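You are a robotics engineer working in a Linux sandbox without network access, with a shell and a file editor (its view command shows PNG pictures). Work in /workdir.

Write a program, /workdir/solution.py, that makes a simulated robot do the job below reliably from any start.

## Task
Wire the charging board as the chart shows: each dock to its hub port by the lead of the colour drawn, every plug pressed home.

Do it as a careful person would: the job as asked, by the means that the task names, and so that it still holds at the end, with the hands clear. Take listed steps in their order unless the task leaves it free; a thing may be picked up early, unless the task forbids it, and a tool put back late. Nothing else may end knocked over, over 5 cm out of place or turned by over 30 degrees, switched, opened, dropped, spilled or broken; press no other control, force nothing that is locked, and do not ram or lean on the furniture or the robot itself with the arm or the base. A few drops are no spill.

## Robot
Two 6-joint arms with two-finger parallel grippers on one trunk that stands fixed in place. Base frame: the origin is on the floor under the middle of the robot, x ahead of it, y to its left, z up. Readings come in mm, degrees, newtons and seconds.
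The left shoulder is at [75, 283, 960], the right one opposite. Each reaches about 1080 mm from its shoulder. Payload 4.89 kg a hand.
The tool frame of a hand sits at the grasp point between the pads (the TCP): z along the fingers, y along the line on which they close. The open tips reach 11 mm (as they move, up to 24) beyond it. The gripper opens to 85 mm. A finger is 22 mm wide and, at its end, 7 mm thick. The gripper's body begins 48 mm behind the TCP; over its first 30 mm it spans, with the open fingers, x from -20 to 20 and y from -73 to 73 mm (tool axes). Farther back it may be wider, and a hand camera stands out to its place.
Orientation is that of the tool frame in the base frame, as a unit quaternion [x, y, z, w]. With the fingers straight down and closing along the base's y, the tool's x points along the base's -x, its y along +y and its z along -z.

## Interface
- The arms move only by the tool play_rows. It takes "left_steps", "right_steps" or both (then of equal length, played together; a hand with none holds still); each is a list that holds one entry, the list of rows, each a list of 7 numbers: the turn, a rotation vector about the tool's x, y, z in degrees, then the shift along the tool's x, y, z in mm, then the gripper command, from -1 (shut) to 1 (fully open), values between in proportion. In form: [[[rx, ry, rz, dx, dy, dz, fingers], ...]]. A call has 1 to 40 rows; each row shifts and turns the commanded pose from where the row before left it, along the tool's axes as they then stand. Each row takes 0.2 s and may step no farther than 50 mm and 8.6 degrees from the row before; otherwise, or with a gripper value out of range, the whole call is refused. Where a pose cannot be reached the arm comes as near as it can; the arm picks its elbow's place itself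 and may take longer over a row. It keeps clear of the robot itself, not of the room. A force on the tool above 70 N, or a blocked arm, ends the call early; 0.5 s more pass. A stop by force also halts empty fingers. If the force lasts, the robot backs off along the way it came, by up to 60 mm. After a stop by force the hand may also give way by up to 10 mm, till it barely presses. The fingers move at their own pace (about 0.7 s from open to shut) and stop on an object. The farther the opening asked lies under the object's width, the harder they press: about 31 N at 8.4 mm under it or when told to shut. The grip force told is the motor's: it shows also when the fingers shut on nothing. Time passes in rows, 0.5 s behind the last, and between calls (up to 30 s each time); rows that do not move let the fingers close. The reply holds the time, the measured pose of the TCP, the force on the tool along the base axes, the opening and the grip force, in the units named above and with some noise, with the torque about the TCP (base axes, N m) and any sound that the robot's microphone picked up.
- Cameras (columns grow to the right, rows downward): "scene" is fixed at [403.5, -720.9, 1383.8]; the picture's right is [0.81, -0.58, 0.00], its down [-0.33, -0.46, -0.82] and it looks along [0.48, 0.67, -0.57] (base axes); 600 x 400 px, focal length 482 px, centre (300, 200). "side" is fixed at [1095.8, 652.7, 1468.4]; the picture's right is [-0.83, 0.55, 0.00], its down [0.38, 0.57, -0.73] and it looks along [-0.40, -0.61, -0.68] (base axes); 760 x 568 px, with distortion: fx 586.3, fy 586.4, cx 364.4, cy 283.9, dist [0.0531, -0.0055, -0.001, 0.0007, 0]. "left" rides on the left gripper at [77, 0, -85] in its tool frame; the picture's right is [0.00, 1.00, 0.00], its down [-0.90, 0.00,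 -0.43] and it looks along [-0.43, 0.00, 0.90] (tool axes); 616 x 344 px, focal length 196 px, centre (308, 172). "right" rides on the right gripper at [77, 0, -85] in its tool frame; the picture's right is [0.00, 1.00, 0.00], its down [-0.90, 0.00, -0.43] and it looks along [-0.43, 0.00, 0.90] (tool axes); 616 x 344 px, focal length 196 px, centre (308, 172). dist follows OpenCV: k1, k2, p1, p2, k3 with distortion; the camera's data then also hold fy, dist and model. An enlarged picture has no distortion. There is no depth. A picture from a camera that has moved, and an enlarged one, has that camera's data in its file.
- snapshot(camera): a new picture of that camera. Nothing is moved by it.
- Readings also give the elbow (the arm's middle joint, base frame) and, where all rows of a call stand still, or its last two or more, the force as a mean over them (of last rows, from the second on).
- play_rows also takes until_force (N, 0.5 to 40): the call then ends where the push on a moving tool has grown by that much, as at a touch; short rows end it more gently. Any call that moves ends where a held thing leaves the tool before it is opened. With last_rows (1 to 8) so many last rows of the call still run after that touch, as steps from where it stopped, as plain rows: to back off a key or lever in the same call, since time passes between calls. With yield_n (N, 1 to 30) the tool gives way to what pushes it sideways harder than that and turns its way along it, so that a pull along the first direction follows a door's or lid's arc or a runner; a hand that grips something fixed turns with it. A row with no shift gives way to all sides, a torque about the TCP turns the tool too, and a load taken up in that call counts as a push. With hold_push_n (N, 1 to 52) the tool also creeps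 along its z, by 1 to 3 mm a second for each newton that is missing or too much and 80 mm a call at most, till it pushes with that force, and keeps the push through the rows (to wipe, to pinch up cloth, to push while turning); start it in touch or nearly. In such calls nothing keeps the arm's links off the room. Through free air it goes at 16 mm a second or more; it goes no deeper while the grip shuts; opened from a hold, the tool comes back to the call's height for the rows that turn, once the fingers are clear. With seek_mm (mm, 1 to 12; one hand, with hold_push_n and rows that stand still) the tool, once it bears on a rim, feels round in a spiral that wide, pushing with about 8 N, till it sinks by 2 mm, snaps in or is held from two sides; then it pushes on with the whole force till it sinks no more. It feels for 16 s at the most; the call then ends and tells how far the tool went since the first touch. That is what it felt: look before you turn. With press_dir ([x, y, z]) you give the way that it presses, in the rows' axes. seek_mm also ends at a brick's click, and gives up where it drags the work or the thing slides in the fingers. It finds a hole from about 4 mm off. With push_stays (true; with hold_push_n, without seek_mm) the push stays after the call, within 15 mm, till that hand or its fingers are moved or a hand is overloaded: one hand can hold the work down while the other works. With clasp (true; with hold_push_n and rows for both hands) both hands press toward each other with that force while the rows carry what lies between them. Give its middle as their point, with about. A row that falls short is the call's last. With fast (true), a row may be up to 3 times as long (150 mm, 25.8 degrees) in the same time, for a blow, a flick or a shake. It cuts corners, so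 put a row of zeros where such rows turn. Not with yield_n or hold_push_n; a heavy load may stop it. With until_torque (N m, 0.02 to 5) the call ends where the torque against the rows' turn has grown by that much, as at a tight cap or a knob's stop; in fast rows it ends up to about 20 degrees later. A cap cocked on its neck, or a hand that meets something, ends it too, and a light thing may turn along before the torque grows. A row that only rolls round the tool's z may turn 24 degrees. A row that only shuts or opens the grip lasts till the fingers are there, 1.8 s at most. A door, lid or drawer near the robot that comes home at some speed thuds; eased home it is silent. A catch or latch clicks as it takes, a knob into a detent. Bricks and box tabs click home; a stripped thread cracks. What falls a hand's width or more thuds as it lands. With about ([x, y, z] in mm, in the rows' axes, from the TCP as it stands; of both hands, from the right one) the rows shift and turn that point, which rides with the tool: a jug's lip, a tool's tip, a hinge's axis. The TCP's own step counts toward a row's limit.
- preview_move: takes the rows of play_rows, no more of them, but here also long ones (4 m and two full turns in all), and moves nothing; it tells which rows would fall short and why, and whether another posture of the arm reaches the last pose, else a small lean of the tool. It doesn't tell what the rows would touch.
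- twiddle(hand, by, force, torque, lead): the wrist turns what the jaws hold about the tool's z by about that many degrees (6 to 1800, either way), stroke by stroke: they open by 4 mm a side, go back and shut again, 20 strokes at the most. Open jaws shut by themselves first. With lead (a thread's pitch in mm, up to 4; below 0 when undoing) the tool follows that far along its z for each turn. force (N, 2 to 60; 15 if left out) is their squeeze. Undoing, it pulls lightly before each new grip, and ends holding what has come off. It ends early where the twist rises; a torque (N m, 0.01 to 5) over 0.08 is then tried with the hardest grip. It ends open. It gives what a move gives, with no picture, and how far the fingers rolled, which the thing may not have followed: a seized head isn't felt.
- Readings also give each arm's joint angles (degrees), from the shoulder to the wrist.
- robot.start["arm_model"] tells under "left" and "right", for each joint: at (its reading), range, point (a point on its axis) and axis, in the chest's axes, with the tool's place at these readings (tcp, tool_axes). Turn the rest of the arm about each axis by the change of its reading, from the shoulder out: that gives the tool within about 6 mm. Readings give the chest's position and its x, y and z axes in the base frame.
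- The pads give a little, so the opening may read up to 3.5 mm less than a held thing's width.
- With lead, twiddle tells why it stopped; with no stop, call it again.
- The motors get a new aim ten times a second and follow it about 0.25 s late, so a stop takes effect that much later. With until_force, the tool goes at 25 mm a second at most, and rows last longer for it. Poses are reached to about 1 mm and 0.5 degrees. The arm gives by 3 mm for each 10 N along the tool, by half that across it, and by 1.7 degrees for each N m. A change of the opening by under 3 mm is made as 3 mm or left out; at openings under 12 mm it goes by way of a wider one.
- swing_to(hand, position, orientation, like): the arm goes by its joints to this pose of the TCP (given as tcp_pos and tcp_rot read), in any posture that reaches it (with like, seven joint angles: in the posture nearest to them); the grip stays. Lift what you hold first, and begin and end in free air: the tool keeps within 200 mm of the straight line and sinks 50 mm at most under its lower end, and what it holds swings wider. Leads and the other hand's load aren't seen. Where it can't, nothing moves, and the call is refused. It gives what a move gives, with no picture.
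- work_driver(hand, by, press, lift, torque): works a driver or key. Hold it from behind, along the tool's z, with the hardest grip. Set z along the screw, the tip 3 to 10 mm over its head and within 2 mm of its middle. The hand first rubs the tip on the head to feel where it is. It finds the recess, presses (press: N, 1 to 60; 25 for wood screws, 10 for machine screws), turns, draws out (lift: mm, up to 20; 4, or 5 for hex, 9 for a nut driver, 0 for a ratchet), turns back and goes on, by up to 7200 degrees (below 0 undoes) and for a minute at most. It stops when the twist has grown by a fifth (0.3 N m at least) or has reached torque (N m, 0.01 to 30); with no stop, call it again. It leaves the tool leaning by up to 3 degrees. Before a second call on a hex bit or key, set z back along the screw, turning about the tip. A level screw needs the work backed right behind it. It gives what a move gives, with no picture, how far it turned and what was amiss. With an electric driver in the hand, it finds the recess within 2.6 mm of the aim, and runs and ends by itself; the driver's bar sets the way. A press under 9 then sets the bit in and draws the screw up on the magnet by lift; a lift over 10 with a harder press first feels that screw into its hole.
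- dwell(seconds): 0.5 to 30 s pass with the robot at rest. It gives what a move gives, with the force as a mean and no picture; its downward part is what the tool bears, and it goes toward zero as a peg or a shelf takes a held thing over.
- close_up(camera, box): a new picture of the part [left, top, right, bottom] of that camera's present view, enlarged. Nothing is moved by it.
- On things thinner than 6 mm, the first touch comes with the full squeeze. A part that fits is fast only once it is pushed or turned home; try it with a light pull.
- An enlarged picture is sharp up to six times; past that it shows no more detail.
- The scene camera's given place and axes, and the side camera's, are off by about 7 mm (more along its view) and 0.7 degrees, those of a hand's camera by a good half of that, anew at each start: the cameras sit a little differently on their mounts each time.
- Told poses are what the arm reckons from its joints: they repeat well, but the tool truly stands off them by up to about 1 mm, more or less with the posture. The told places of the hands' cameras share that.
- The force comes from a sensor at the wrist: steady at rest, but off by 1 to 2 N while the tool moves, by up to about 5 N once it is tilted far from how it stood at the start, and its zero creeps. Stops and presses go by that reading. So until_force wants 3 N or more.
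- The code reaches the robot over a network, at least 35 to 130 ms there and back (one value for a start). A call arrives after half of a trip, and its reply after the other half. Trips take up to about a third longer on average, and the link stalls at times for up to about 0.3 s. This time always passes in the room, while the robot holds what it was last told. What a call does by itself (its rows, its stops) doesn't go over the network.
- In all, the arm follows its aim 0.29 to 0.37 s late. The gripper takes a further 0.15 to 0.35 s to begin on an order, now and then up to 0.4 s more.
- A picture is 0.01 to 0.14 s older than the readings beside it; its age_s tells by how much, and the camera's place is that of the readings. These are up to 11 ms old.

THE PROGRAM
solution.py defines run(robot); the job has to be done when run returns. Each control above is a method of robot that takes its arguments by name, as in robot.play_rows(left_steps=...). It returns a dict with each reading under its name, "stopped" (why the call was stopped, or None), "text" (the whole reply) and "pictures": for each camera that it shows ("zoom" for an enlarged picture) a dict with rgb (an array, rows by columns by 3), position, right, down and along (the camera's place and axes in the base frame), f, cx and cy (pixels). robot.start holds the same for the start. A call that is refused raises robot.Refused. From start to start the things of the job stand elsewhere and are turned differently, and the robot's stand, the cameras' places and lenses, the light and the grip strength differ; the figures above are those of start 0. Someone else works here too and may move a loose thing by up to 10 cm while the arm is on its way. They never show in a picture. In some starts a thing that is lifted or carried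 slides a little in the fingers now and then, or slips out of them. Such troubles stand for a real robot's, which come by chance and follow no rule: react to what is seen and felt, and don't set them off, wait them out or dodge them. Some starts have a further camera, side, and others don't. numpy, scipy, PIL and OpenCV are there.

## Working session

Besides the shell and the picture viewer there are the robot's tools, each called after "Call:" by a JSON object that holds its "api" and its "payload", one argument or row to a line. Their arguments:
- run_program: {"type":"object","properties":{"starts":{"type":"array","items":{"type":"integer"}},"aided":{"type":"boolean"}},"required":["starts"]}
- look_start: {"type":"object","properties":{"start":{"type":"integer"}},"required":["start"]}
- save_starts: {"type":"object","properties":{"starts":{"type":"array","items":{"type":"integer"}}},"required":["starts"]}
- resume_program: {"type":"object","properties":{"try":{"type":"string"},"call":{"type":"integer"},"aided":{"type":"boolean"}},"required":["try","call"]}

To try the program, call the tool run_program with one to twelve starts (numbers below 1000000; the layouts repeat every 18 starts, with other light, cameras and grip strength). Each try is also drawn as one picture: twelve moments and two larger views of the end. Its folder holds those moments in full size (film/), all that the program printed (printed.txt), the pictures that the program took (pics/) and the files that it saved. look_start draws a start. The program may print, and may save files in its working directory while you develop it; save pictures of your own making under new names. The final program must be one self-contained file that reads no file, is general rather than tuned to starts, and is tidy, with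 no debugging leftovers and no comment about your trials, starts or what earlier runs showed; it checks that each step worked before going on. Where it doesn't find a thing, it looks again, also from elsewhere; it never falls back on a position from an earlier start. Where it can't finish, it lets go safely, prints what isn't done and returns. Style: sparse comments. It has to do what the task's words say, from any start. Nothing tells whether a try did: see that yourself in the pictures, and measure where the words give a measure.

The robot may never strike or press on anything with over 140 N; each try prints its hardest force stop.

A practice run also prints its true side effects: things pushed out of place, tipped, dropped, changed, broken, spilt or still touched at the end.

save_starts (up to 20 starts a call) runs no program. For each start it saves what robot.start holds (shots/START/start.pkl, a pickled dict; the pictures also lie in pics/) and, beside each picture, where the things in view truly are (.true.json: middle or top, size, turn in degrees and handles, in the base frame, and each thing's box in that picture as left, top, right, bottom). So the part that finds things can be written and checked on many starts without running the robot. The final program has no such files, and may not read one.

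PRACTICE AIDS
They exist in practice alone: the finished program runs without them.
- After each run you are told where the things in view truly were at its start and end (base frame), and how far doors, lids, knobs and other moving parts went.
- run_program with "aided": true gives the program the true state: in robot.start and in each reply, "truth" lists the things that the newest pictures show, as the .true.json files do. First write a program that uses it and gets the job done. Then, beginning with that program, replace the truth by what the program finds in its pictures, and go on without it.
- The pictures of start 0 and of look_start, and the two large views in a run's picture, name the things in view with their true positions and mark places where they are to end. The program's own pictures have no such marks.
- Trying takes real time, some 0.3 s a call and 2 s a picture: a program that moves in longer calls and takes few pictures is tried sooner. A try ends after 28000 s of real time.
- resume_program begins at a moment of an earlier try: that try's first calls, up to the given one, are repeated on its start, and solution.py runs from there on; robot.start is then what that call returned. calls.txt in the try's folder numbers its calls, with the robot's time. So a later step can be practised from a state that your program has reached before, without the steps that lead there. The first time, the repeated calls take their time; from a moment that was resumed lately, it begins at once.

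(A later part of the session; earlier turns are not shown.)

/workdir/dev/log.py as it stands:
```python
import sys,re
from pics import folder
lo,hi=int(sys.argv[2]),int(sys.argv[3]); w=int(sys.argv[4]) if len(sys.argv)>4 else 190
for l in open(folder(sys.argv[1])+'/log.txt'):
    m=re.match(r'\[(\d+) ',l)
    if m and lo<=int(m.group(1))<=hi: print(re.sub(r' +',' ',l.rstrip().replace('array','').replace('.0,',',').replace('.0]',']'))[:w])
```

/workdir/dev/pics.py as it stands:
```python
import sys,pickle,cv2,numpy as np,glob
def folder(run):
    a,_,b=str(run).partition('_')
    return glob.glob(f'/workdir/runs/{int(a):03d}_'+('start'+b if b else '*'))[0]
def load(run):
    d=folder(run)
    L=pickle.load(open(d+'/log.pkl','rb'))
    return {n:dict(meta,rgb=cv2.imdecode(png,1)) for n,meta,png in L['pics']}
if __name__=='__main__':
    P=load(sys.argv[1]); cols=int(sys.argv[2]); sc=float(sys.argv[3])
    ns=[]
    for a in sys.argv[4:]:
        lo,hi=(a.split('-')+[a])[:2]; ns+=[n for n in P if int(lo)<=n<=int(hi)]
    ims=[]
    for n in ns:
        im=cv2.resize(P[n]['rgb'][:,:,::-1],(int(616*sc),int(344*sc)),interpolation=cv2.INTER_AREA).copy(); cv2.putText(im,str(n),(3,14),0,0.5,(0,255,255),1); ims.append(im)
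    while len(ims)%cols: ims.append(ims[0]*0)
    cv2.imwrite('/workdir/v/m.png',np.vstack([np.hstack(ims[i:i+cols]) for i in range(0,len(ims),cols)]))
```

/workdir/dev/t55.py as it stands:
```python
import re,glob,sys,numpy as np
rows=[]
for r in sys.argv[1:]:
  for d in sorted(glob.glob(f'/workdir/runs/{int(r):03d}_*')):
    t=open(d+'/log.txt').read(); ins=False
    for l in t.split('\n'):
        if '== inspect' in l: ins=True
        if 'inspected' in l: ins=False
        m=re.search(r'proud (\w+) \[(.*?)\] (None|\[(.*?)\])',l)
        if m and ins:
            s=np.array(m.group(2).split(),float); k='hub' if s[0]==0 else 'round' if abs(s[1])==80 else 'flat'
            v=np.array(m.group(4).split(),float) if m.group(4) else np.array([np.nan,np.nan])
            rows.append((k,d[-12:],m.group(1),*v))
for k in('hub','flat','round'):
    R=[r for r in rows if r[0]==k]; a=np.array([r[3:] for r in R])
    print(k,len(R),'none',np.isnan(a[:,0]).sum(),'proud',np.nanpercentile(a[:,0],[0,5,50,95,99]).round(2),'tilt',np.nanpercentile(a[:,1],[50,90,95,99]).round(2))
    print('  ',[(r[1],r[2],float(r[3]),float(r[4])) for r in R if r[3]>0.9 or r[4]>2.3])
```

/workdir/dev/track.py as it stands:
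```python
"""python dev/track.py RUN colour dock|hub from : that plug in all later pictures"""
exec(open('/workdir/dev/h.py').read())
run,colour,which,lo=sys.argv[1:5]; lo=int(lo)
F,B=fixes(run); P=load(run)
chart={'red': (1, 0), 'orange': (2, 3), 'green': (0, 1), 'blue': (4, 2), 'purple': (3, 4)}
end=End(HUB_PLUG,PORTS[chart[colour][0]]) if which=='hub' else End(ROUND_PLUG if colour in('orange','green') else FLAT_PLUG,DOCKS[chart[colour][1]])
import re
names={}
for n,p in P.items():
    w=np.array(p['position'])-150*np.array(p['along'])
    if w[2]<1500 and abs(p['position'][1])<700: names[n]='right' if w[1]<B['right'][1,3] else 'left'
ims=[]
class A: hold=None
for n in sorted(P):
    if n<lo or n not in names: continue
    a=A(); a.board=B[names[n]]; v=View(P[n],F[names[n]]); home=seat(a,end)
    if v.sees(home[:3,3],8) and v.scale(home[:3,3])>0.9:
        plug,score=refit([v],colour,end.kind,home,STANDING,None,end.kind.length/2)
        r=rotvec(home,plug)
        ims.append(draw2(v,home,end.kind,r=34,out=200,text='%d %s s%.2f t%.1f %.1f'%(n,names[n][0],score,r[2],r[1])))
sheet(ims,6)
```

Call:
{"api": "run_program", "payload": {
  "starts": [320,314,317,319,321,315,307,332,338,335,350,356]
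}}

```text
start 320: the program ran to its end; ended at 1130 s after 477 calls; force stops 0; side effects: none; picture: runs/043_start320/film.png
truly, at the start (base frame, mm): red lead middle [516.0, -296.0, 742.0]; red plug middle [544.0, -203.0, 744.0], turned -29.0 degrees; red plug middle [581.0, -223.0, 744.0], turned -29.0 degrees; green lead middle [466.0, 479.0, 743.0]; green plug middle [480.0, 383.0, 745.0], turned -161.0 degrees; green plug middle [512.0, 392.0, 745.0], turned -163.0 degrees; blue lead middle [820.0, -256.0, 742.0]; blue plug middle [765.0, -176.0, 744.0], turned 22.0 degrees; blue plug middle [804.0, -160.0, 744.0], turned 22.0 degrees; orange lead middle [699.0, 497.0, 742.0]; orange plug middle [733.0, 405.0, 744.0], turned -147.0 degrees; orange plug middle [768.0, 428.0, 745.0], turned -147.0 degrees; purple lead middle [493.0, 419.0, 743.0]; purple plug middle [534.0, 332.0, 744.0], turned -148.0 degrees; purple plug middle [567.0, 355.0, 744.0], turned -143.0 degrees
truly, at the end (base frame, mm): red lead middle [656.0, 182.0, 837.0]; red plug middle [614.0, 132.0, 796.0], turned 90.0 degrees; red plug middle [715.0, 251.0, 797.0], turned 90.0 degrees; green lead middle [662.0, 218.0, 843.0]; green plug middle [614.0, 174.0, 796.0], turned -90.0 degrees; green plug middle [715.0, 171.0, 796.0], turned 0.0 degrees; blue lead middle [682.0, 17.0, 828.0]; blue plug middle [615.0, 5.0, 796.0], turned -90.0 degrees; blue plug middle [715.0, 90.0, 796.0], turned 90.0 degrees; orange lead middle [687.0, 85.0, 834.0]; orange plug middle [614.0, 90.0, 796.0], turned 90.0 degrees; orange plug middle [715.0, 10.0, 796.0], turned -1.0 degrees; purple lead middle [643.0, -14.0, 834.0]; purple plug middle [613.0, 48.0, 796.0],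 turned 90.0 degrees; purple plug middle [715.0, -70.0, 796.0], turned -91.0 degrees
[190 470s] !! setback the green plug needs a new grip
[190 470s] == unplug  green
[196 479s]    ~ heard: pop
[197 479s] == let_hang right green
[299 749s] == pinch_cord  purple
[305 761s] == lay_down left purple
[330 814s] == pinch_cord  purple
[336 827s] == lay_down left purple
[350 855s] == pinch_cord  purple
[356 863s] == lay_down left purple
[387 928s] !! setback the loose purple plug is not in sight
[400 951s] !! setback the loose purple plug is not in sight
[413 974s] !! setback the loose purple plug is not in sight
[413 974s] == lay_down left purple
all leads are home
[477 1130s] END pics 154 cpu 59

start 314: the program ran to its end; ended at 637 s after 274 calls; force stops 0; side effects: none; picture: runs/043_start314/film.png
truly, at the start (base frame, mm): red lead middle [679.0, -324.0, 742.0]; red plug middle [659.0, -227.0, 744.0], turned 0.0 degrees; red plug middle [701.0, -231.0, 744.0], turned -1.0 degrees; green lead middle [612.0, 347.0, 742.0]; green plug middle [566.0, 260.0, 744.0], turned 164.0 degrees; green plug middle [606.0, 248.0, 745.0], turned 164.0 degrees; blue lead middle [757.0, -371.0, 742.0]; blue plug middle [762.0, -273.0, 744.0], turned -13.0 degrees; blue plug middle [797.0, -285.0, 744.0], turned -15.0 degrees; orange lead middle [816.0, 405.0, 743.0]; orange plug middle [843.0, 307.0, 744.0], turned -158.0 degrees; orange plug middle [860.0, 326.0, 745.0], turned -165.0 degrees; purple lead middle [769.0, 409.0, 743.0]; purple plug middle [719.0, 332.0, 744.0], turned 169.0 degrees; purple plug middle [763.0, 306.0, 744.0], turned 166.0 degrees
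truly, at the end (base frame, mm): red lead middle [706.0, 129.0, 834.0]; red plug middle [664.0, 82.0, 796.0], turned 90.0 degrees; red plug middle [765.0, 200.0, 796.0], turned 91.0 degrees; green lead middle [734.0, 174.0, 828.0]; green plug middle [665.0, 124.0, 796.0], turned 90.0 degrees; green plug middle [765.0, 120.0, 796.0], turned -90.0 degrees; blue lead middle [748.0, -45.0, 835.0]; blue plug middle [664.0, -44.0, 796.0], turned 90.0 degrees; blue plug middle [765.0, 40.0, 796.0], turned -90.0 degrees; orange lead middle [732.0, 27.0, 839.0]; orange plug middle [664.0, 40.0, 796.0], turned -91.0 degrees; orange plug middle [765.0, -40.0, 796.0], turned 90.0 degrees; purple lead middle [706.0, -49.0, 835.0]; purple plug middle [664.0, -2.0, 796.0], turned 90.0 degrees; purple plug middle [765.0, -120.0, 796.0], turned 89.0 degrees
all leads are home
[274 637s] END pics 88 cpu 40

start 317: the program ran to its end; ended at 668 s after 285 calls; force stops 0; side effects: none; picture: runs/043_start317/film.png
truly, at the start (base frame, mm): red lead middle [647.0, -482.0, 742.0]; red plug middle [596.0, -399.0, 744.0], turned 19.0 degrees; red plug middle [636.0, -385.0, 744.0], turned 19.0 degrees; green lead middle [657.0, 276.0, 743.0]; green plug middle [620.0, 186.0, 744.0], turned 170.0 degrees; green plug middle [661.0, 177.0, 745.0], turned 172.0 degrees; blue lead middle [779.0, -461.0, 742.0]; blue plug middle [784.0, -364.0, 744.0], turned -16.0 degrees; blue plug middle [825.0, -376.0, 744.0], turned -16.0 degrees; orange lead middle [953.0, 151.0, 742.0]; orange plug middle [935.0, 55.0, 744.0], turned -178.0 degrees; orange plug middle [977.0, 56.0, 745.0], turned -178.0 degrees; purple lead middle [711.0, 302.0, 743.0]; purple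 plug middle [728.0, 210.0, 744.0], turned -157.0 degrees; purple plug middle [767.0, 220.0, 744.0], turned -156.0 degrees
truly, at the end (base frame, mm): red lead middle [756.0, -24.0, 844.0]; red plug middle [714.0, -68.0, 796.0], turned 89.0 degrees; red plug middle [815.0, 50.0, 796.0], turned 90.0 degrees; green lead middle [775.0, -73.0, 851.0]; green plug middle [714.0, -26.0, 796.0], turned -89.0 degrees; green plug middle [815.0, -30.0, 796.0], turned 0.0 degrees; blue lead middle [765.0, -157.0, 803.0]; blue plug middle [714.0, -194.0, 796.0], turned 90.0 degrees; blue plug middle [814.0, -110.0, 797.0], turned 90.0 degrees; orange lead middle [782.0, -122.0, 828.0]; orange plug middle [714.0, -110.0, 796.0], turned -89.0 degrees; orange plug middle [815.0, -190.0, 796.0], turned 90.0 degrees; purple lead middle [757.0, -199.0, 834.0]; purple plug middle [714.0, -152.0, 796.0], turned 90.0 degrees; purple plug middle [815.0, -270.0, 796.0], turned 90.0 degrees
[145 350s] == let_hang right green
all leads are home
[285 668s] END pics 92 cpu 42

start 319: the program ran to its end; ended at 653 s after 275 calls; force stops 0; side effects: none; picture: runs/043_start319/film.png
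truly, at the start (base frame, mm): red lead middle [601.0, -284.0, 742.0]; red plug middle [555.0, -199.0, 744.0], turned 16.0 degrees; red plug middle [595.0, -187.0, 744.0], turned 16.0 degrees; green lead middle [599.0, 447.0, 742.0]; green plug middle [605.0, 349.0, 744.0], turned -164.0 degrees; green plug middle [646.0, 360.0, 746.0], turned -164.0 degrees; blue lead middle [694.0, -294.0, 742.0]; blue plug middle [687.0, -197.0, 744.0], turned -9.0 degrees; blue plug middle [729.0, -204.0, 744.0], turned -9.0 degrees; orange lead middle [832.0, 437.0, 742.0]; orange plug middle [781.0, 353.0, 744.0], turned 161.0 degrees; orange plug middle [821.0, 340.0, 745.0], turned 161.0 degrees; purple lead middle [656.0, 338.0, 743.0]; purple plug middle [605.0, 267.0, 744.0], turned -147.0 degrees; purple plug middle [640.0, 290.0, 744.0], turned -147.0 degrees
truly, at the end (base frame, mm): red lead middle [698.0, 132.0, 826.0]; red plug middle [664.0, 82.0, 796.0], turned 90.0 degrees; red plug middle [765.0, 200.0, 796.0], turned 90.0 degrees; green lead middle [712.0, 138.0, 877.0]; green plug middle [663.0, 124.0, 796.0], turned -90.0 degrees; green plug middle [765.0, 120.0, 796.0], turned 0.0 degrees; blue lead middle [748.0, -44.0, 833.0]; blue plug middle [664.0, -44.0, 796.0], turned 90.0 degrees; blue plug middle [765.0, 40.0, 796.0], turned -90.0 degrees; orange lead middle [737.0, 36.0, 821.0]; orange plug middle [665.0, 40.0, 796.0], turned 90.0 degrees; orange plug middle [765.0, -40.0, 796.0], turned -1.0 degrees; purple lead middle [735.0, -45.0, 848.0]; purple plug middle [664.0, -2.0, 796.0], turned 90.0 degrees; purple plug middle [765.0, -120.0, 796.0], turned -90.0 degrees
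all leads are home
[275 653s] END pics 88 cpu 40

start 321: the program ran to its end; ended at 1355 s after 581 calls; force stops 0; side effects: none; picture: runs/043_start321/film.png
truly, at the start (base frame, mm): red lead middle [617.0, -270.0, 742.0]; red plug middle [557.0, -193.0, 744.0], turned 26.0 degrees; red plug middle [595.0, -175.0, 744.0], turned 26.0 degrees; green lead middle [515.0, 293.0, 742.0]; green plug middle [551.0, 202.0, 744.0], turned -146.0 degrees; green plug middle [586.0, 225.0, 745.0], turned -146.0 degrees; blue lead middle [648.0, -352.0, 743.0]; blue plug middle [673.0, -258.0, 745.0], turned -29.0 degrees; blue plug middle [710.0, -279.0, 744.0], turned -25.0 degrees; orange lead middle [928.0, 256.0, 742.0]; orange plug middle [889.0, 166.0, 744.0], turned 169.0 degrees; orange plug middle [931.0, 158.0, 745.0], turned 169.0 degrees; purple lead middle [698.0, 401.0, 742.0]; purple plug middle [696.0, 304.0, 744.0], turned -169.0 degrees; purple plug middle [737.0, 313.0, 744.0], turned -169.0 degrees
truly, at the end (base frame, mm): red lead middle [751.0, 56.0, 831.0]; red plug middle [664.0, 32.0, 796.0], turned 90.0 degrees; red plug middle [765.0, 150.0, 796.0], turned -91.0 degrees; green lead middle [652.0, -336.0, 755.0]; green plug middle [704.0, -297.0, 756.0], turned 94.0 degrees; green plug middle [684.0, -354.0, 748.0], turned 77.0 degrees; blue lead middle [720.0, -71.0, 810.0]; blue plug middle [664.0, -94.0, 796.0], turned 90.0 degrees; blue plug middle [765.0, -10.0, 796.0], turned 91.0 degrees; orange lead middle [730.0, -20.0, 829.0]; orange plug middle [664.0, -10.0, 796.0], turned -90.0 degrees; orange plug middle [764.0, -90.0, 796.0], turned 90.0 degrees; purple lead middle [716.0, -101.0, 802.0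]; purple plug middle [664.0, -52.0, 796.0], turned 90.0 degrees; purple plug middle [765.0, -170.0, 796.0], turned 89.0 degrees
[205 512s]    ~ heard: pop, thud
[269 640s] == unplug  green
[275 648s]    ~ heard: pop
[293 684s] == let_hang right green
[307 714s] !! setback the green plug is not where it was
[340 792s]    ~ heard: pop
[359 823s] == unplug  green
[365 832s]    ~ heard: pop
[406 937s] !! setback the green plug needs a new grip
[406 937s] == let_hang left green
[409 968s] !! setback the arm was stopped
[409 968s] == let_hang left green
[412 985s] !! setback the arm was stopped
[412 985s] == let_hang left green
[415 1003s] !! setback the arm was stopped
[415 1003s] == let_hang left green
[418 1020s] !! setback the arm was stopped
[418 1020s] == let_hang left green
[421 1038s] !! setback the arm was stopped
[421 1038s] == let_hang left green
[424 1055s] !! setback the arm was stopped
[425 1057s] == lay_down right green
[443 1092s] !! setback the fingers have met something
[446 1101s] == pinch_cord  green
[452 1110s] == lay_down right green
[484 1179s] !! setback the loose green plug is not in sight
[504 1214s] !! setback the fingers have closed to 4.7 mm, not on the green plug
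[517 1237s] !! setback the loose green plug is not in sight
[517 1237s] == lay_down right green
[549 1300s] !! setback the loose green plug is not in sight
[562 1322s] !! setback the loose green plug is not in sight
[562 1322s] == lay_down right green
[571 1340s] == pinch_cord  green
[579 1353s] !! setback the fingers have missed the green cord
  File "solution.py", line 1722, in _setback
    if LOG['n'] == MAXSET + 1: raise RuntimeError('too many setbacks')
RuntimeError: too many setbacks
giving up: too many setbacks
not done: the green lead (hub plug loose, dock plug loose)
[581 1355s] END pics 185 cpu 67

start 315: the program ran to its end; ended at 669 s after 289 calls; force stops 0; side effects: none; picture: runs/043_start315/film.png
truly, at the start (base frame, mm): red lead middle [556.0, -484.0, 742.0]; red plug middle [504.0, -402.0, 744.0], turned 19.0 degrees; red plug middle [544.0, -388.0, 744.0], turned 19.0 degrees; green lead middle [503.0, 135.0, 746.0]; green plug middle [456.0, 50.0, 744.0], turned 160.0 degrees; green plug middle [496.0, 36.0, 745.0], turned 160.0 degrees; blue lead middle [672.0, -449.0, 742.0]; blue plug middle [683.0, -352.0, 744.0], turned -19.0 degrees; blue plug middle [722.0, -367.0, 744.0], turned -19.0 degrees; orange lead middle [793.0, 169.0, 742.0]; orange plug middle [794.0, 71.0, 744.0], turned -167.0 degrees; orange plug middle [835.0, 80.0, 745.0], turned -167.0 degrees; purple lead middle [525.0, 225.0, 742.0]; purple plug middle [532.0, 128.0, 744.0], turned -163.0 degrees; purple plug middle [572.0, 141.0, 744.0], turned -163.0 degrees
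truly, at the end (base frame, mm): red lead middle [607.0, -21.0, 834.0]; red plug middle [564.0, -68.0, 796.0], turned 90.0 degrees; red plug middle [665.0, 50.0, 796.0], turned 90.0 degrees; green lead middle [635.0, 13.0, 828.0]; green plug middle [564.0, -26.0, 796.0], turned 90.0 degrees; green plug middle [665.0, -30.0, 796.0], turned -90.0 degrees; blue lead middle [648.0, -194.0, 832.0]; blue plug middle [564.0, -194.0, 796.0], turned 90.0 degrees; blue plug middle [665.0, -110.0, 796.0], turned -90.0 degrees; orange lead middle [635.0, -124.0, 845.0]; orange plug middle [564.0, -110.0, 796.0], turned -90.0 degrees; orange plug middle [665.0, -190.0, 796.0], turned 90.0 degrees; purple lead middle [607.0, -199.0, 834.0]; purple plug middle [564.0, -152.0, 796.0], turned 91.0 degrees; purple plug middle [665.0, -270.0, 796.0], turned 89.0 degrees
[147 346s] == let_hang right orange
all leads are home
[289 669s] END pics 92 cpu 39

start 307: the program ran to its end; ended at 675 s after 277 calls; force stops 0; side effects: none; picture: runs/043_start307/film.png
truly, at the start (base frame, mm): red lead middle [560.0, -244.0, 742.0]; red plug middle [540.0, -149.0, 744.0], turned -1.0 degrees; red plug middle [582.0, -150.0, 744.0], turned -1.0 degrees; green lead middle [533.0, 316.0, 743.0]; green plug middle [568.0, 225.0, 744.0], turned -144.0 degrees; green plug middle [602.0, 250.0, 745.0], turned -144.0 degrees; blue lead middle [795.0, -277.0, 742.0]; blue plug middle [810.0, -181.0, 744.0], turned -22.0 degrees; blue plug middle [849.0, -197.0, 744.0], turned -22.0 degrees; orange lead middle [828.0, 443.0, 742.0]; orange plug middle [804.0, 348.0, 744.0], turned 178.0 degrees; orange plug middle [846.0, 347.0, 745.0], turned 178.0 degrees;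 purple lead middle [578.0, 400.0, 742.0]; purple plug middle [555.0, 305.0, 744.0], turned 179.0 degrees; purple plug middle [597.0, 305.0, 744.0], turned 179.0 degrees
truly, at the end (base frame, mm): red lead middle [707.0, 179.0, 833.0]; red plug middle [664.0, 132.0, 796.0], turned 90.0 degrees; red plug middle [765.0, 250.0, 796.0], turned 90.0 degrees; green lead middle [735.0, 230.0, 830.0]; green plug middle [665.0, 174.0, 796.0], turned 91.0 degrees; green plug middle [765.0, 171.0, 796.0], turned -91.0 degrees; blue lead middle [748.0, 6.0, 835.0]; blue plug middle [664.0, 6.0, 796.0], turned 89.0 degrees; blue plug middle [765.0, 90.0, 796.0], turned -90.0 degrees; orange lead middle [736.0, 85.0, 821.0]; orange plug middle [664.0, 90.0, 796.0], turned 90.0 degrees; orange plug middle [765.0, 10.0, 796.0], turned 0.0 degrees; purple lead middle [707.0, 1.0, 835.0]; purple plug middle [664.0, 48.0, 796.0], turned 91.0 degrees; purple plug middle [765.0, -70.0, 796.0], turned 90.0 degrees
all leads are home
[277 675s] END pics 88 cpu 41

start 332: the program ran to its end; ended at 664 s after 273 calls; force stops 0; side effects: none; picture: runs/043_start332/film.png
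truly, at the start (base frame, mm): red lead middle [679.0, -324.0, 742.0]; red plug middle [659.0, -227.0, 744.0], turned 0.0 degrees; red plug middle [701.0, -231.0, 744.0], turned -1.0 degrees; green lead middle [612.0, 347.0, 742.0]; green plug middle [566.0, 260.0, 744.0], turned 164.0 degrees; green plug middle [606.0, 248.0, 745.0], turned 164.0 degrees; blue lead middle [757.0, -371.0, 742.0]; blue plug middle [762.0, -273.0, 744.0], turned -13.0 degrees; blue plug middle [797.0, -285.0, 744.0], turned -15.0 degrees; orange lead middle [816.0, 405.0, 743.0]; orange plug middle [843.0, 307.0, 744.0], turned -158.0 degrees; orange plug middle [860.0, 326.0, 745.0], turned -165.0 degrees; purple lead middle [769.0, 409.0, 743.0]; purple plug middle [719.0, 332.0, 744.0], turned 169.0 degrees; purple plug middle [763.0, 306.0, 744.0], turned 166.0 degrees
truly, at the end (base frame, mm): red lead middle [704.0, 130.0, 834.0]; red plug middle [664.0, 82.0, 796.0], turned 90.0 degrees; red plug middle [765.0, 200.0, 798.0], turned 90.0 degrees; green lead middle [732.0, 174.0, 828.0]; green plug middle [664.0, 124.0, 796.0], turned 90.0 degrees; green plug middle [765.0, 120.0, 796.0], turned -90.0 degrees; blue lead middle [748.0, -44.0, 833.0]; blue plug middle [664.0, -44.0, 796.0], turned 90.0 degrees; blue plug middle [765.0, 40.0, 796.0], turned -90.0 degrees; orange lead middle [729.0, 28.0, 836.0]; orange plug middle [663.0, 40.0, 796.0], turned -90.0 degrees; orange plug middle [765.0, -40.0, 796.0], turned 91.0 degrees; purple lead middle [707.0, -49.0, 835.0]; purple plug middle [664.0, -2.0, 796.0], turned 90.0 degrees; purple plug middle [765.0, -120.0, 796.0], turned 90.0 degrees
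all leads are home
[273 664s] END pics 88 cpu 41

start 338: the program ran to its end; ended at 818 s after 363 calls; force stops 0; side effects: none; picture: runs/043_start338/film.png
truly, at the start (base frame, mm): red lead middle [516.0, -296.0, 742.0]; red plug middle [544.0, -203.0, 744.0], turned -29.0 degrees; red plug middle [581.0, -223.0, 744.0], turned -29.0 degrees; green lead middle [466.0, 479.0, 743.0]; green plug middle [480.0, 383.0, 745.0], turned -161.0 degrees; green plug middle [512.0, 392.0, 745.0], turned -163.0 degrees; blue lead middle [820.0, -256.0, 742.0]; blue plug middle [765.0, -176.0, 744.0], turned 22.0 degrees; blue plug middle [804.0, -160.0, 744.0], turned 22.0 degrees; orange lead middle [699.0, 497.0, 742.0]; orange plug middle [733.0, 405.0, 744.0], turned -147.0 degrees; orange plug middle [768.0, 428.0, 745.0], turned -147.0 degrees; purple lead middle [493.0, 419.0, 743.0]; purple plug middle [534.0, 332.0, 744.0], turned -148.0 degrees; purple plug middle [567.0, 355.0, 744.0], turned -143.0 degrees
truly, at the end (base frame, mm): red lead middle [657.0, 175.0, 845.0]; red plug middle [614.0, 132.0, 796.0], turned 90.0 degrees; red plug middle [715.0, 250.0, 796.0], turned 91.0 degrees; green lead middle [672.0, 126.0, 854.0]; green plug middle [614.0, 173.0, 796.0], turned -90.0 degrees; green plug middle [715.0, 170.0, 796.0], turned 0.0 degrees; blue lead middle [699.0, 10.0, 811.0]; blue plug middle [614.0, 6.0, 796.0], turned 89.0 degrees; blue plug middle [716.0, 90.0, 796.0], turned -90.0 degrees; orange lead middle [687.0, 85.0, 821.0]; orange plug middle [614.0, 90.0, 796.0], turned 91.0 degrees; orange plug middle [715.0, 9.0, 796.0], turned 0.0 degrees; purple lead middle [677.0, -1.0, 837.0]; purple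 plug middle [614.0, 48.0, 796.0], turned -91.0 degrees; purple plug middle [715.0, -70.0, 796.0], turned 90.0 degrees
[144 323s] == let_hang right green
[251 573s] !! setback the purple plug is not where it was
[259 592s] !! setback the purple plug is not where it was
[269 614s] !! setback the purple plug is not where it was
[269 614s] == lay_down left purple
[279 635s] !! setback no free way for the arms
[282 644s] == pinch_cord  purple
[288 654s] == lay_down left purple
[319 724s] == let_hang right purple
all leads are home
[363 818s] END pics 116 cpu 51

start 335: the program ran to its end; ended at 649 s after 272 calls; force stops 0; side effects: none; picture: runs/043_start335/film.png
truly, at the start (base frame, mm): red lead middle [647.0, -482.0, 742.0]; red plug middle [596.0, -399.0, 744.0], turned 19.0 degrees; red plug middle [636.0, -385.0, 744.0], turned 19.0 degrees; green lead middle [657.0, 276.0, 743.0]; green plug middle [620.0, 186.0, 744.0], turned 170.0 degrees; green plug middle [661.0, 177.0, 745.0], turned 172.0 degrees; blue lead middle [779.0, -461.0, 742.0]; blue plug middle [784.0, -364.0, 744.0], turned -16.0 degrees; blue plug middle [825.0, -376.0, 744.0], turned -16.0 degrees; orange lead middle [953.0, 151.0, 742.0]; orange plug middle [935.0, 55.0, 744.0], turned -178.0 degrees; orange plug middle [977.0, 56.0, 745.0], turned -178.0 degrees; purple lead middle [711.0, 302.0, 743.0]; purple plug middle [728.0, 210.0, 744.0], turned -157.0 degrees; purple plug middle [767.0, 220.0, 744.0], turned -156.0 degrees
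truly, at the end (base frame, mm): red lead middle [750.0, -18.0, 827.0]; red plug middle [714.0, -68.0, 796.0], turned 91.0 degrees; red plug middle [815.0, 50.0, 796.0], turned 90.0 degrees; green lead middle [764.0, 4.0, 867.0]; green plug middle [714.0, -26.0, 796.0], turned -91.0 degrees; green plug middle [815.0, -30.0, 796.0], turned 0.0 degrees; blue lead middle [765.0, -158.0, 804.0]; blue plug middle [714.0, -194.0, 796.0], turned 90.0 degrees; blue plug middle [815.0, -110.0, 796.0], turned 90.0 degrees; orange lead middle [782.0, -120.0, 829.0]; orange plug middle [714.0, -110.0, 796.0], turned -89.0 degrees; orange plug middle [815.0, -190.0, 796.0], turned 90.0 degrees; purple lead middle [758.0, -198.0, 834.0]; purple plug middle [714.0, -152.0, 796.0], turned 91.0 degrees; purple plug middle [815.0, -270.0, 796.0], turned 90.0 degrees
all leads are home
[272 649s] END pics 88 cpu 40

start 350: the program ran to its end; ended at 657 s after 274 calls; force stops 0; side effects: none; picture: runs/043_start350/film.png
truly, at the start (base frame, mm): red lead middle [679.0, -324.0, 742.0]; red plug middle [659.0, -227.0, 744.0], turned 0.0 degrees; red plug middle [701.0, -231.0, 744.0], turned -1.0 degrees; green lead middle [612.0, 347.0, 742.0]; green plug middle [566.0, 260.0, 744.0], turned 164.0 degrees; green plug middle [606.0, 248.0, 745.0], turned 164.0 degrees; blue lead middle [757.0, -371.0, 742.0]; blue plug middle [762.0, -273.0, 744.0], turned -13.0 degrees; blue plug middle [797.0, -285.0, 744.0], turned -15.0 degrees; orange lead middle [816.0, 405.0, 743.0]; orange plug middle [843.0, 307.0, 744.0], turned -158.0 degrees; orange plug middle [860.0, 326.0, 745.0], turned -165.0 degrees; purple lead middle [769.0, 409.0, 743.0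]; purple plug middle [719.0, 332.0, 744.0], turned 169.0 degrees; purple plug middle [763.0, 306.0, 744.0], turned 166.0 degrees
truly, at the end (base frame, mm): red lead middle [704.0, 129.0, 833.0]; red plug middle [665.0, 82.0, 796.0], turned 90.0 degrees; red plug middle [765.0, 199.0, 797.0], turned 90.0 degrees; green lead middle [731.0, 174.0, 827.0]; green plug middle [664.0, 124.0, 796.0], turned 91.0 degrees; green plug middle [765.0, 120.0, 796.0], turned -89.0 degrees; blue lead middle [748.0, -44.0, 832.0]; blue plug middle [664.0, -44.0, 796.0], turned 90.0 degrees; blue plug middle [765.0, 40.0, 796.0], turned -89.0 degrees; orange lead middle [728.0, 29.0, 834.0]; orange plug middle [663.0, 40.0, 796.0], turned -90.0 degrees; orange plug middle [765.0, -40.0, 796.0], turned 90.0 degrees; purple lead middle [707.0, -49.0, 834.0]; purple plug middle [664.0, -2.0, 796.0], turned 91.0 degrees; purple plug middle [765.0, -120.0, 796.0], turned 90.0 degrees
all leads are home
[274 657s] END pics 88 cpu 40

start 356: the program ran to its end; ended at 737 s after 324 calls; force stops 0; side effects: none; picture: runs/043_start356/film.png
truly, at the start (base frame, mm): red lead middle [516.0, -296.0, 742.0]; red plug middle [544.0, -203.0, 744.0], turned -29.0 degrees; red plug middle [581.0, -223.0, 744.0], turned -29.0 degrees; green lead middle [466.0, 479.0, 743.0]; green plug middle [480.0, 383.0, 745.0], turned -161.0 degrees; green plug middle [512.0, 392.0, 745.0], turned -163.0 degrees; blue lead middle [820.0, -256.0, 742.0]; blue plug middle [765.0, -176.0, 744.0], turned 22.0 degrees; blue plug middle [804.0, -160.0, 744.0], turned 22.0 degrees; orange lead middle [699.0, 497.0, 742.0]; orange plug middle [733.0, 405.0, 744.0], turned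 -147.0 degrees; orange plug middle [768.0, 428.0, 745.0], turned -147.0 degrees; purple lead middle [493.0, 419.0, 743.0]; purple plug middle [534.0, 332.0, 744.0], turned -148.0 degrees; purple plug middle [567.0, 355.0, 744.0], turned -143.0 degrees
truly, at the end (base frame, mm): red lead middle [649.0, 182.0, 827.0]; red plug middle [614.0, 132.0, 796.0], turned 90.0 degrees; red plug middle [715.0, 250.0, 796.0], turned 90.0 degrees; green lead middle [665.0, 186.0, 878.0]; green plug middle [614.0, 174.0, 796.0], turned -91.0 degrees; green plug middle [715.0, 170.0, 796.0], turned 0.0 degrees; blue lead middle [681.0, 18.0, 826.0]; blue plug middle [614.0, 6.0, 796.0], turned -89.0 degrees; blue plug middle [715.0, 90.0, 796.0], turned 90.0 degrees; orange lead middle [687.0, 84.0, 837.0]; orange plug middle [614.0, 90.0, 796.0], turned 90.0 degrees; orange plug middle [715.0, 9.0, 796.0], turned 0.0 degrees; purple lead middle [645.0, -2.0, 825.0]; purple plug middle [614.0, 48.0, 796.0], turned 90.0 degrees; purple plug middle [715.0, -70.0, 796.0], turned 91.0 degrees
[239 550s] !! setback the purple plug is not where it was
[252 574s] == let_hang right purple
[262 595s] !! setback the purple plug is not where it was
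[262 595s] == lay_down left purple
all leads are home
[324 737s] END pics 105 cpu 42
```

```bash
cd /workdir && python dev/t57.py 43 2>&1 | tail -30; python dev/t55.py 43 2>&1 | tail -30; python dev/track.py 43_332 red dock 0 | cut -c1-220
```

```text
hub seek 0 53 [-4.48 -3.52 -0.45  0.13  0.53] [('043_start314', 156, 'green', np.float64(0.5)), ('043_start335', 106, 'blue', np.float64(0.3))]
hub seek 1 9 [-0.98 -0.77 -0.4   1.24  4.1 ] [('043_start320', 158, 'green', np.float64(4.1)), ('043_start320', 456, 'purple', np.float64(0.3)), ('043_start338', 168, 'green', np.float64(0.5))]
flat seek 0 29 [-1.03 -0.66 -0.32  0.13  0.7 ] [('043_start332', 195, 'red', np.float64(0.7)), ('043_start338', 332, 'purple', np.float64(0.4))]
flat seek 1 7 [-0.6  -0.44 -0.12  0.59  0.66] [('043_start317', 95, 'blue', np.float64(0.5)), ('043_start321', 192, 'blue', np.float64(0.7))]
round seek 0 23 [-4.03 -0.69 -0.27  0.11  0.37] [('043_start321', 96, 'green', np.float64(0.4))]
round seek 1 4 [-15.22 -10.9   -0.7   -0.27  -0.13] []
numpy/lib/_function_base_impl.py:4674: RuntimeWarning: invalid value encountered in subtract
  subtract(b, diff_b_a * (1 - t), out=lerp_interpolation, where=t >= 0.5,
hub 64 none 0 proud [-0.73 -0.52 -0.14  0.69   inf] tilt [0.24 0.7  0.9  1.28]
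   [('043_start320', 'green', 1.06, 0.53), ('043_start321', 'green', inf, 0.0)]
flat 38 none 0 proud [-1.16 -1.08 -0.33  0.55  1.01] tilt [0.26 0.81 1.43 2.07]
   [('043_start320', 'red', 1.02, 1.99), ('043_start332', 'red', 0.98, 0.04)]
round 26 none 0 proud [-1.06 -0.68 -0.    1.8    nan] tilt [0.4  2.42 3.31 3.49]
   [('043_start307', 'green', 0.09, 3.5), ('043_start321', 'green', 2.22, 3.46), ('043_start321', 'green', inf, 0.0), ('043_start356', 'orange', 0.01, 2.85)]
```

```bash
cd /workdir && python dev/log.py 43_321 165 300 190
```

```text
[168 408s] survey [('red', ([ 556.21, -192.05, 743.42]), {'blue', 'purple'}, True), ('blue', ([ 672.1 , -257.47, 743.42]), set(), False)]
[168 408s] == pick_up blue
[173 413s] find_plugs [(17, ([ 672.87, -257.68, 745.22]), 151, ([-0.04, 0.03]), 0.96, 1.0), (13, ([ 710.52, -278.87, 744.33]), 155, ([-0.01, -0.1 ]), 0.95, 1.0)] []
[173 413s] pick hub cost 57.5 slant 35 open 28.9 width 17 roll -0.00 tool [-119.07 -52.78 0. ]
[175 421s] fit 1 blue 17 moved [-0.06 0.13 -0. -0.01 0. 0.07] score 0.87 cov 1.00
[177 424s] push 4 True nudge [ 0.67 -0.45 -0. ] tool [ 664.6 -272.6 763.1] err [-0.53 0.43 0. ] F [2, 2, -0.5]
[178 426s] shut 16.9
[179 426s] fit 1 blue 17 moved [ 0.32 0.27 0. 0. 0.01 -0.01] score 0.78 cov 1.00
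[179 426s] right open 16.9 36.5 grip [-4.84 -0.27 25.55] slant 35.2 over -4.1 fit 11
[181 434s] hoisted [ 21.58 -339.04 375.59] [ -74.98 -109.81 -0.53]
[181 434s] == take_hanging right blue
[186 449s] find_plugs [(13, ([692.88, 6.09, 987.76]), -170, ([-1. , -0.03]), 0.92, 1.0)] []
[186 449s] options [(115, 8, 0, [10, 37, 3]), (145, 8, 0.5, [10, 36, 2]), (173, 13, 0, [-80, 32, 2]), (175, 8, 1, [10, 35, 0])]
[189 453s] fit 1 blue 8 moved [-0.01 -0.09 -0.83 -0.5 0.01 0.15] score 0.97 cov 1.00
[191 456s] shut 8.3
[192 456s] fit 1 blue 8 moved [ 0.01 0.84 0.45 -0.01 0.11 0.07] score 0.78 cov 0.98
[192 456s] left open 8.3 36.8 grip [ 3.42 -0.84 20.9 ] slant 35.3 over -4.1 fit 11
[192 456s] == plug_in left blue
[193 471s] stance left cost 107 yaw -90 watch [-10. 50. -0.]
[195 484s] socket [101. 0. 0.] off [-0.17 -0.16 0. ] score 0.93
[196 484s] socket [101. 0. 0.] off [ 1.12 -0.04 0. ] score 0.94
[196 484s] fit 2 blue 8 moved [-0.19 -0.38 -0.25 -0. 0.87 0.08] score 0.18 cov 0.99 [764.24 -13.7 817.84] tilt 0.8 []
[196 484s] left open 8.3 37.1 grip [ 3.42 -0.84 20.9 ] slant 35.3 over -4.1 fit 00
[196 484s] fit 1 blue 8 moved [-0.11 -0.31 -0.17 0. 0.08 0. ] score 0.83 cov 0.99
[196 484s] left open 8.3 37.1 grip [ 3.21 -0.53 20.9 ] slant 35.2 over -4.0 fit 11
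[199 488s] push 11 True nudge [-0.17 0.1 -0. ] tool [764.8 -1.6 820.8] err [-1.67 -1.33 0. ] F [-1.2, 0.9, -0.2] tip [-0.15 0.26 0.07]
[199 488s] == seek left blue
[200 501s] felt stopped in row 2 (left hand): it sank and bears again, or is held from two sides; the commanded pose is now the measured one
[200 501s] sought 3 tip [-0.3 1.73 -2.78]
[201 503s] ~ heard: snap
[201 503s] push 22 True nudge 0 tool [763.4 0.5 814.1] err [ 0.4 -0.2 0. ] F [0.3, -0.7, 0.3] tip [ 0.15 1.27 -6.3 ]
[202 505s] push 24 True nudge 0 tool [763.5 0.6 814. ] err [ 0.5 -0.1 0. ] F [-0.7, -0.5, 3] tip [ 0.15 1.14 -6.34]
[204 508s] == plug_in right blue
[204 508s] stance right cost 51 yaw 0 watch [-58. 50. 0.]
[205 512s] ~ heard: pop, thud
[206 512s] socket [ 0. -84. 0.] off [0.84 0.1 0. ] score 0.96
[207 512s] socket [ 0. -84. 0.] off [0.05 0.17 0. ] score 0.97
[207 512s] fit 2 blue 17 moved [-1.04 -0.18 1.03 -0. -3.66 0.04] score 0.95 cov 1.00 [662.9 -92.84 820.5 ] tilt 4.1 []
[207 512s] right open 16.9 36.9 grip [-4.6 -0.09 24.11] slant 38.8 over -2.3 fit 11
[210 516s] push 11 True nudge [ 0.33 -0.02 0. ] tool [644.7 -93.7 817.6] err [0.09 0.84 0. ] F [-0.2, 0.8, -0.7] tip [-0.2 0. -4.15]
[211 518s] ~ heard: snap
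[211 518s] push 22 True nudge 0 tool [644.5 -93.7 812.5] err [-0.11 0.84 0. ] F [1.4, 0.9, -0.3] tip [-0.16 -0.09 -9.14]
[212 520s] push 24 True nudge 0 tool [644.6 -93.6 812.4] err [-0.01 0.94 0. ] F [1.7, 0.5, -0.8] tip [ 0. -0.01 -9.2 ]
[214 523s] == inspect
[216 526s] fit 1 green 17 moved [ 0. 0. 0. -0. 0. 0.] score 0.25 cov 0.00
[216 526s] proud green [ 0. 84. 0.] [inf 0.]
[216 526s] fit 1 orange 17 moved [ 0.35 -0.15 -0.15 0.24 -0.74 0.11] score 0.77 cov 1.00
[216 526s] proud orange [0. 0. 0.] [-0.34 0.12]
[218 528s] fit 1 green 11 moved [-2.17 -1.68 -0.76 -5.86 -3.64 3.65] score 0.76 cov 1.00
[218 528s] proud green [101. 80. 0.] [2.22 3.46]
[218 528s] fit 1 blue 13 moved [ 0.42 0.12 0. 0.1 0.01 -0.82] score 0.61 cov 0.87
[218 528s] proud blue [101. 0. 0.] [-0.42 0.82]
[220 531s] fit 1 blue 17 moved [-0.29 -0.18 -0.17 0.5 -0.79 0.23] score 0.72 cov 1.00
[220 531s] proud blue [ 0. -84. 0.] [0.29 0.23]
[220 531s] fit 1 purple 17 moved [-0.31 0.34 0.03 -0.08 0.15 -0.12] score 0.91 cov 1.00
[220 531s] proud purple [ 0. -42. 0.] [0.31 0.12]
[222 533s] fit 1 orange 11 moved [-0.37 -0.57 0.02 -0.11 0.09 1.46] score 0.65 cov 0.99
[222 533s] proud orange [101. -80. 0.] [0.37 1.46]
[222 533s] fit 1 purple 13 moved [ 0.44 -0.21 -0.09 0.5 -0.47 0.4 ] score 0.88 cov 1.00
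[222 533s] proud purple [ 101. -160. 0.] [-0.44 0.4 ]
[222 533s] inspected [('red', 'loose', 'loose'), ('orange', 'home', 'home'), ('green', 'loose', 'started'), ('blue', 'home', 'home'), ('purple', 'home', 'home')]
[224 537s] survey [('red', ([ 556.44, -192.41, 743.42]), set(), True)]
[224 537s] == pick_up red
[229 544s] find_plugs [(17, ([ 556.68, -193.06, 745.16]), -154, ([0.01, 0.07]), 0.83, 1.0), (13, ([ 594.68, -174.91, 744.6 ]), -154, ([ 0. , -0.07]), 0.86, 1.0)] []
[229 544s] pick hub cost 22.0 slant 35 open 28.9 width 17 roll -0.00 tool [-63.92 -55.53 0. ]
[231 550s] fit 1 red 17 moved [-0.06 0.22 -0.01 0. -0.01 -0.42] score 0.89 cov 1.00
[233 553s] push 4 True nudge [-0.94 0.01 -0. ] tool [ 564.9 -209.6 762.8] err [ 1.57 -0.23 0. ] F [3, 2.3, 0.2]
[234 555s] shut 16.9
[235 555s] fit 1 red 17 moved [ 0.58 0.38 0. 0. -0.03 -0.05] score 0.83 cov 1.00
[235 555s] right open 16.9 36.5 grip [-4.4 -0.38 26.04] slant 34.9 over -4.9 fit 11
[237 562s] hoisted [ 73.4 -179.22 374.19] [ -89.65 -109.86 -0.35]
[237 562s] == take_hanging right red
[242 578s] find_plugs [(13, ([692.85, 6.13, 984.34]), -165, ([-1. , -0.04]), 0.97, 0.94)] []
[242 578s] options [(10, 13, 0, [-75, 32, 3]), (19, 8, 0, [15, 38, 3]), (40, 13, 0.5, [-75, 34, 1]), (49, 8, 0.5, [15, 36, 1])]
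[245 582s] fit 1 red 13 moved [ 0.02 -0.11 0.75 0.12 -0.11 0.05] score 1.00 cov 1.00
[247 585s] shut 13.3
[248 585s] fit 1 red 13 moved [ 0. 0.5 -0.31 -0. 0.13 0.02] score 0.95 cov 0.99
[248 585s] left open 13.3 36.7 grip [ 5.4 -0.5 20.05] slant 35.2 over -4.5 fit 11
[248 585s] == plug_in left red
[249 600s] stance left cost 10 yaw 0 watch [80. 30. 0.]
[251 612s] socket [101. 160. 0.] off [ 0.16 -0.07 0. ] score 0.98
[252 612s] socket [101. 160. 0.] off [-0.88 -0.56 0. ] score 0.98
[252 612s] fit 2 red 13 moved [ 0. 0. 0. -0. 0. -0.] score 0.00 cov 0.98 [763.7 147.46 817.29] tilt 0.1 []
[252 612s] left open 13.0 36.7 grip [ 5.4 -0.5 20.05] slant 35.2 over -4.5 fit 00
[252 612s] fit 1 red 13 moved [ 2.36 0.79 1.29 -0.05 -3.78 0.16] score 0.91 cov 1.00
[252 612s] left open 13.0 36.7 grip [ 7.81 -1.3 21.24] slant 38.9 over -6.9 fit 11
[255 616s] push 11 True nudge [-0.17 0.18 -0. ] tool [756.5 149.7 819.4] err [-1.15 -1.38 0. ] F [0, -0.4, 1.6] tip [-0.58 -0.08 -3.81]
[256 618s] ~ heard: snap
[256 618s] push 22 True nudge 0 tool [757.2 149.8 815.6] err [-0.45 -1.28 0. ] F [1.1, -1.1, 1.7] tip [-0.05 -0.23 -7.64]
[257 620s] push 24 True nudge 0 tool [757. 149.8 815.5] err [-0.65 -1.28 0. ] F [-0.4, -0.6, 3.7] tip [-0.08 -0.24 -7.7 ]
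[259 624s] == plug_in right red
[259 624s] stance right cost 39 yaw 0 watch [-68. 50. 0.]
[261 629s] socket [ 0. 42. 0.] off [ 0.68 -0.08 0. ] score 0.95
[262 629s] socket [ 0. 42. 0.] off [0.01 1.02 0. ] score 0.95
[262 629s] fit 2 red 17 moved [ 0.34 -0.2 0.7 -0. -3.05 -0.01] score 0.80 cov 1.00 [663.52 32.94 818.27] tilt 3.8 []
[262 629s] right open 16.9 37.0 grip [-3.63 -0.18 25.91] slant 37.9 over -4.5 fit 11
[265 632s] push 11 True nudge [-0.01 0.06 0. ] tool [645.3 32.7 819.8] err [ 0.46 -0.08 0. ] F [-0.7, 0.5, -2.7] tip [ 0.34 -0.08 -4.18]
[266 635s] ~ heard: snap
[266 635s] push 22 True nudge 0 tool [645.1 32.4 814.4] err [ 0.26 -0.38 0. ] F [0.5, -0.8, -0.6] tip [ 0.31 -0.14 -9.5 ]
[267 637s] push 24 True nudge 0 tool [645.1 32.4 814.4] err [ 0.26 -0.38 0. ] F [0.3, -0.6, -0.5] tip [ 0.38 -0.04 -9.46]
[269 640s] survey []
[269 640s] == unplug green
[269 640s] stance left cost 98 yaw -90 watch [-10. 50. -0.]
[271 643s] fit 1 green 10 moved [-1.93 -0.07 -0.03 0.51 -0.11 -0.51] score 0.70 cov 0.97
[271 643s] proud green [101. 80. 0.] [1.93 0.51]
[273 646s] shut 10.1
[274 646s] fit 1 green 10 moved [ 0. -0. 0. -0. 0. 0.] score 0.00 cov 0.05
[274 646s] left open 10.1 36.5 grip [ 5.95 0. 17.77] slant 35.2 over -4.0 fit 00
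[275 648s] ~ heard: pop
[276 648s] fit 1 green 10 moved [-0.72 -0.12 -0.08 -0. 0.08 0.06] score 0.69 cov 0.98
[276 648s] left open 10.1 36.7 grip [ 5.46 0.12 17.23] slant 35.2 over -3.3 fit 11
[276 648s] == take_hanging left green
[281 668s] find_plugs [] []
[283 670s] find_plugs [] []
[283 670s] find_plugs [] []
[285 672s] find_plugs [] []
[285 672s] find_plugs [] []
[285 672s] find_plugs [] []
[287 674s] find_plugs [] []
[287 674s] find_plugs [] []
[287 674s] find_plugs [(17, ([ 653. , -95.35, 1044.76]), -126, ([-0.92, 0.07]), 0.68, 1.0)] []
[287 674s] options [(122, 17, 0.5, [-36, 46, -2]), (152, 17, 1, [-36, 35, 0])]
[290 680s] fit 1 green 17 moved [ 0.01 -2. 0.41 0.96 -0.41 1.47] score 0.64 cov 1.00
[292 684s] shut 18.7
[293 684s] fit 1 green 17 moved [ 0.01 0.11 0.99 -0. -0.1 0.07] score 0.39 cov 1.00
[293 684s] right open 18.7 36.8 grip [ 6.14 -0.11 16.16] slant 23.7 over -2.9 fit 00
[293 684s] == let_hang right green
[295 686s] == take_hanging left green
[300 702s] find_plugs [] []
```

```bash
cd /workdir && grep -h "survey\|== pick_up" runs/043_start321/log.txt | cut -c1-420 | head -12; python dev/pics.py 43_321 2 1.4 19-23 68-72
```

```text
[22 57s] survey [('red', array([ 556.59, -192.38,  743.42]), {'blue', 'purple'}, True), ('orange', array([889.64, 164.69, 743.42]), set(), True), ('green', array([549.47, 201.19, 743.42]), set(), False), ('blue', array([ 672.31, -257.6 ,  743.42]), set(), False), ('purple', array([695.6 , 302.51, 743.42]), set(), False)]
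[22 57s] == pick_up  orange
[72 182s] survey [('red', array([ 556.13, -191.73,  743.42]), {'blue', 'purple'}, True), ('green', array([549.62, 201.22, 743.42]), set(), False), ('blue', array([ 671.86, -257.26,  743.42]), {'red', 'purple'}, False), ('purple', array([695.82, 302.63, 743.42]), set(), False)]
[72 182s] == pick_up  green
[121 298s] survey [('red', array([ 556.36, -191.94,  743.42]), {'blue', 'purple'}, True), ('blue', array([ 672.19, -257.58,  743.42]), {'red', 'purple'}, False), ('purple', array([695.69, 302.54, 743.42]), set(), False)]
[121 298s] == pick_up  purple
[168 408s] survey [('red', array([ 556.21, -192.05,  743.42]), {'blue', 'purple'}, True), ('blue', array([ 672.1 , -257.47,  743.42]), set(), False)]
[168 408s] == pick_up  blue
[224 537s] survey [('red', array([ 556.44, -192.41,  743.42]), set(), True)]
[224 537s] == pick_up  red
[269 640s] survey []
[359 823s] survey []
```

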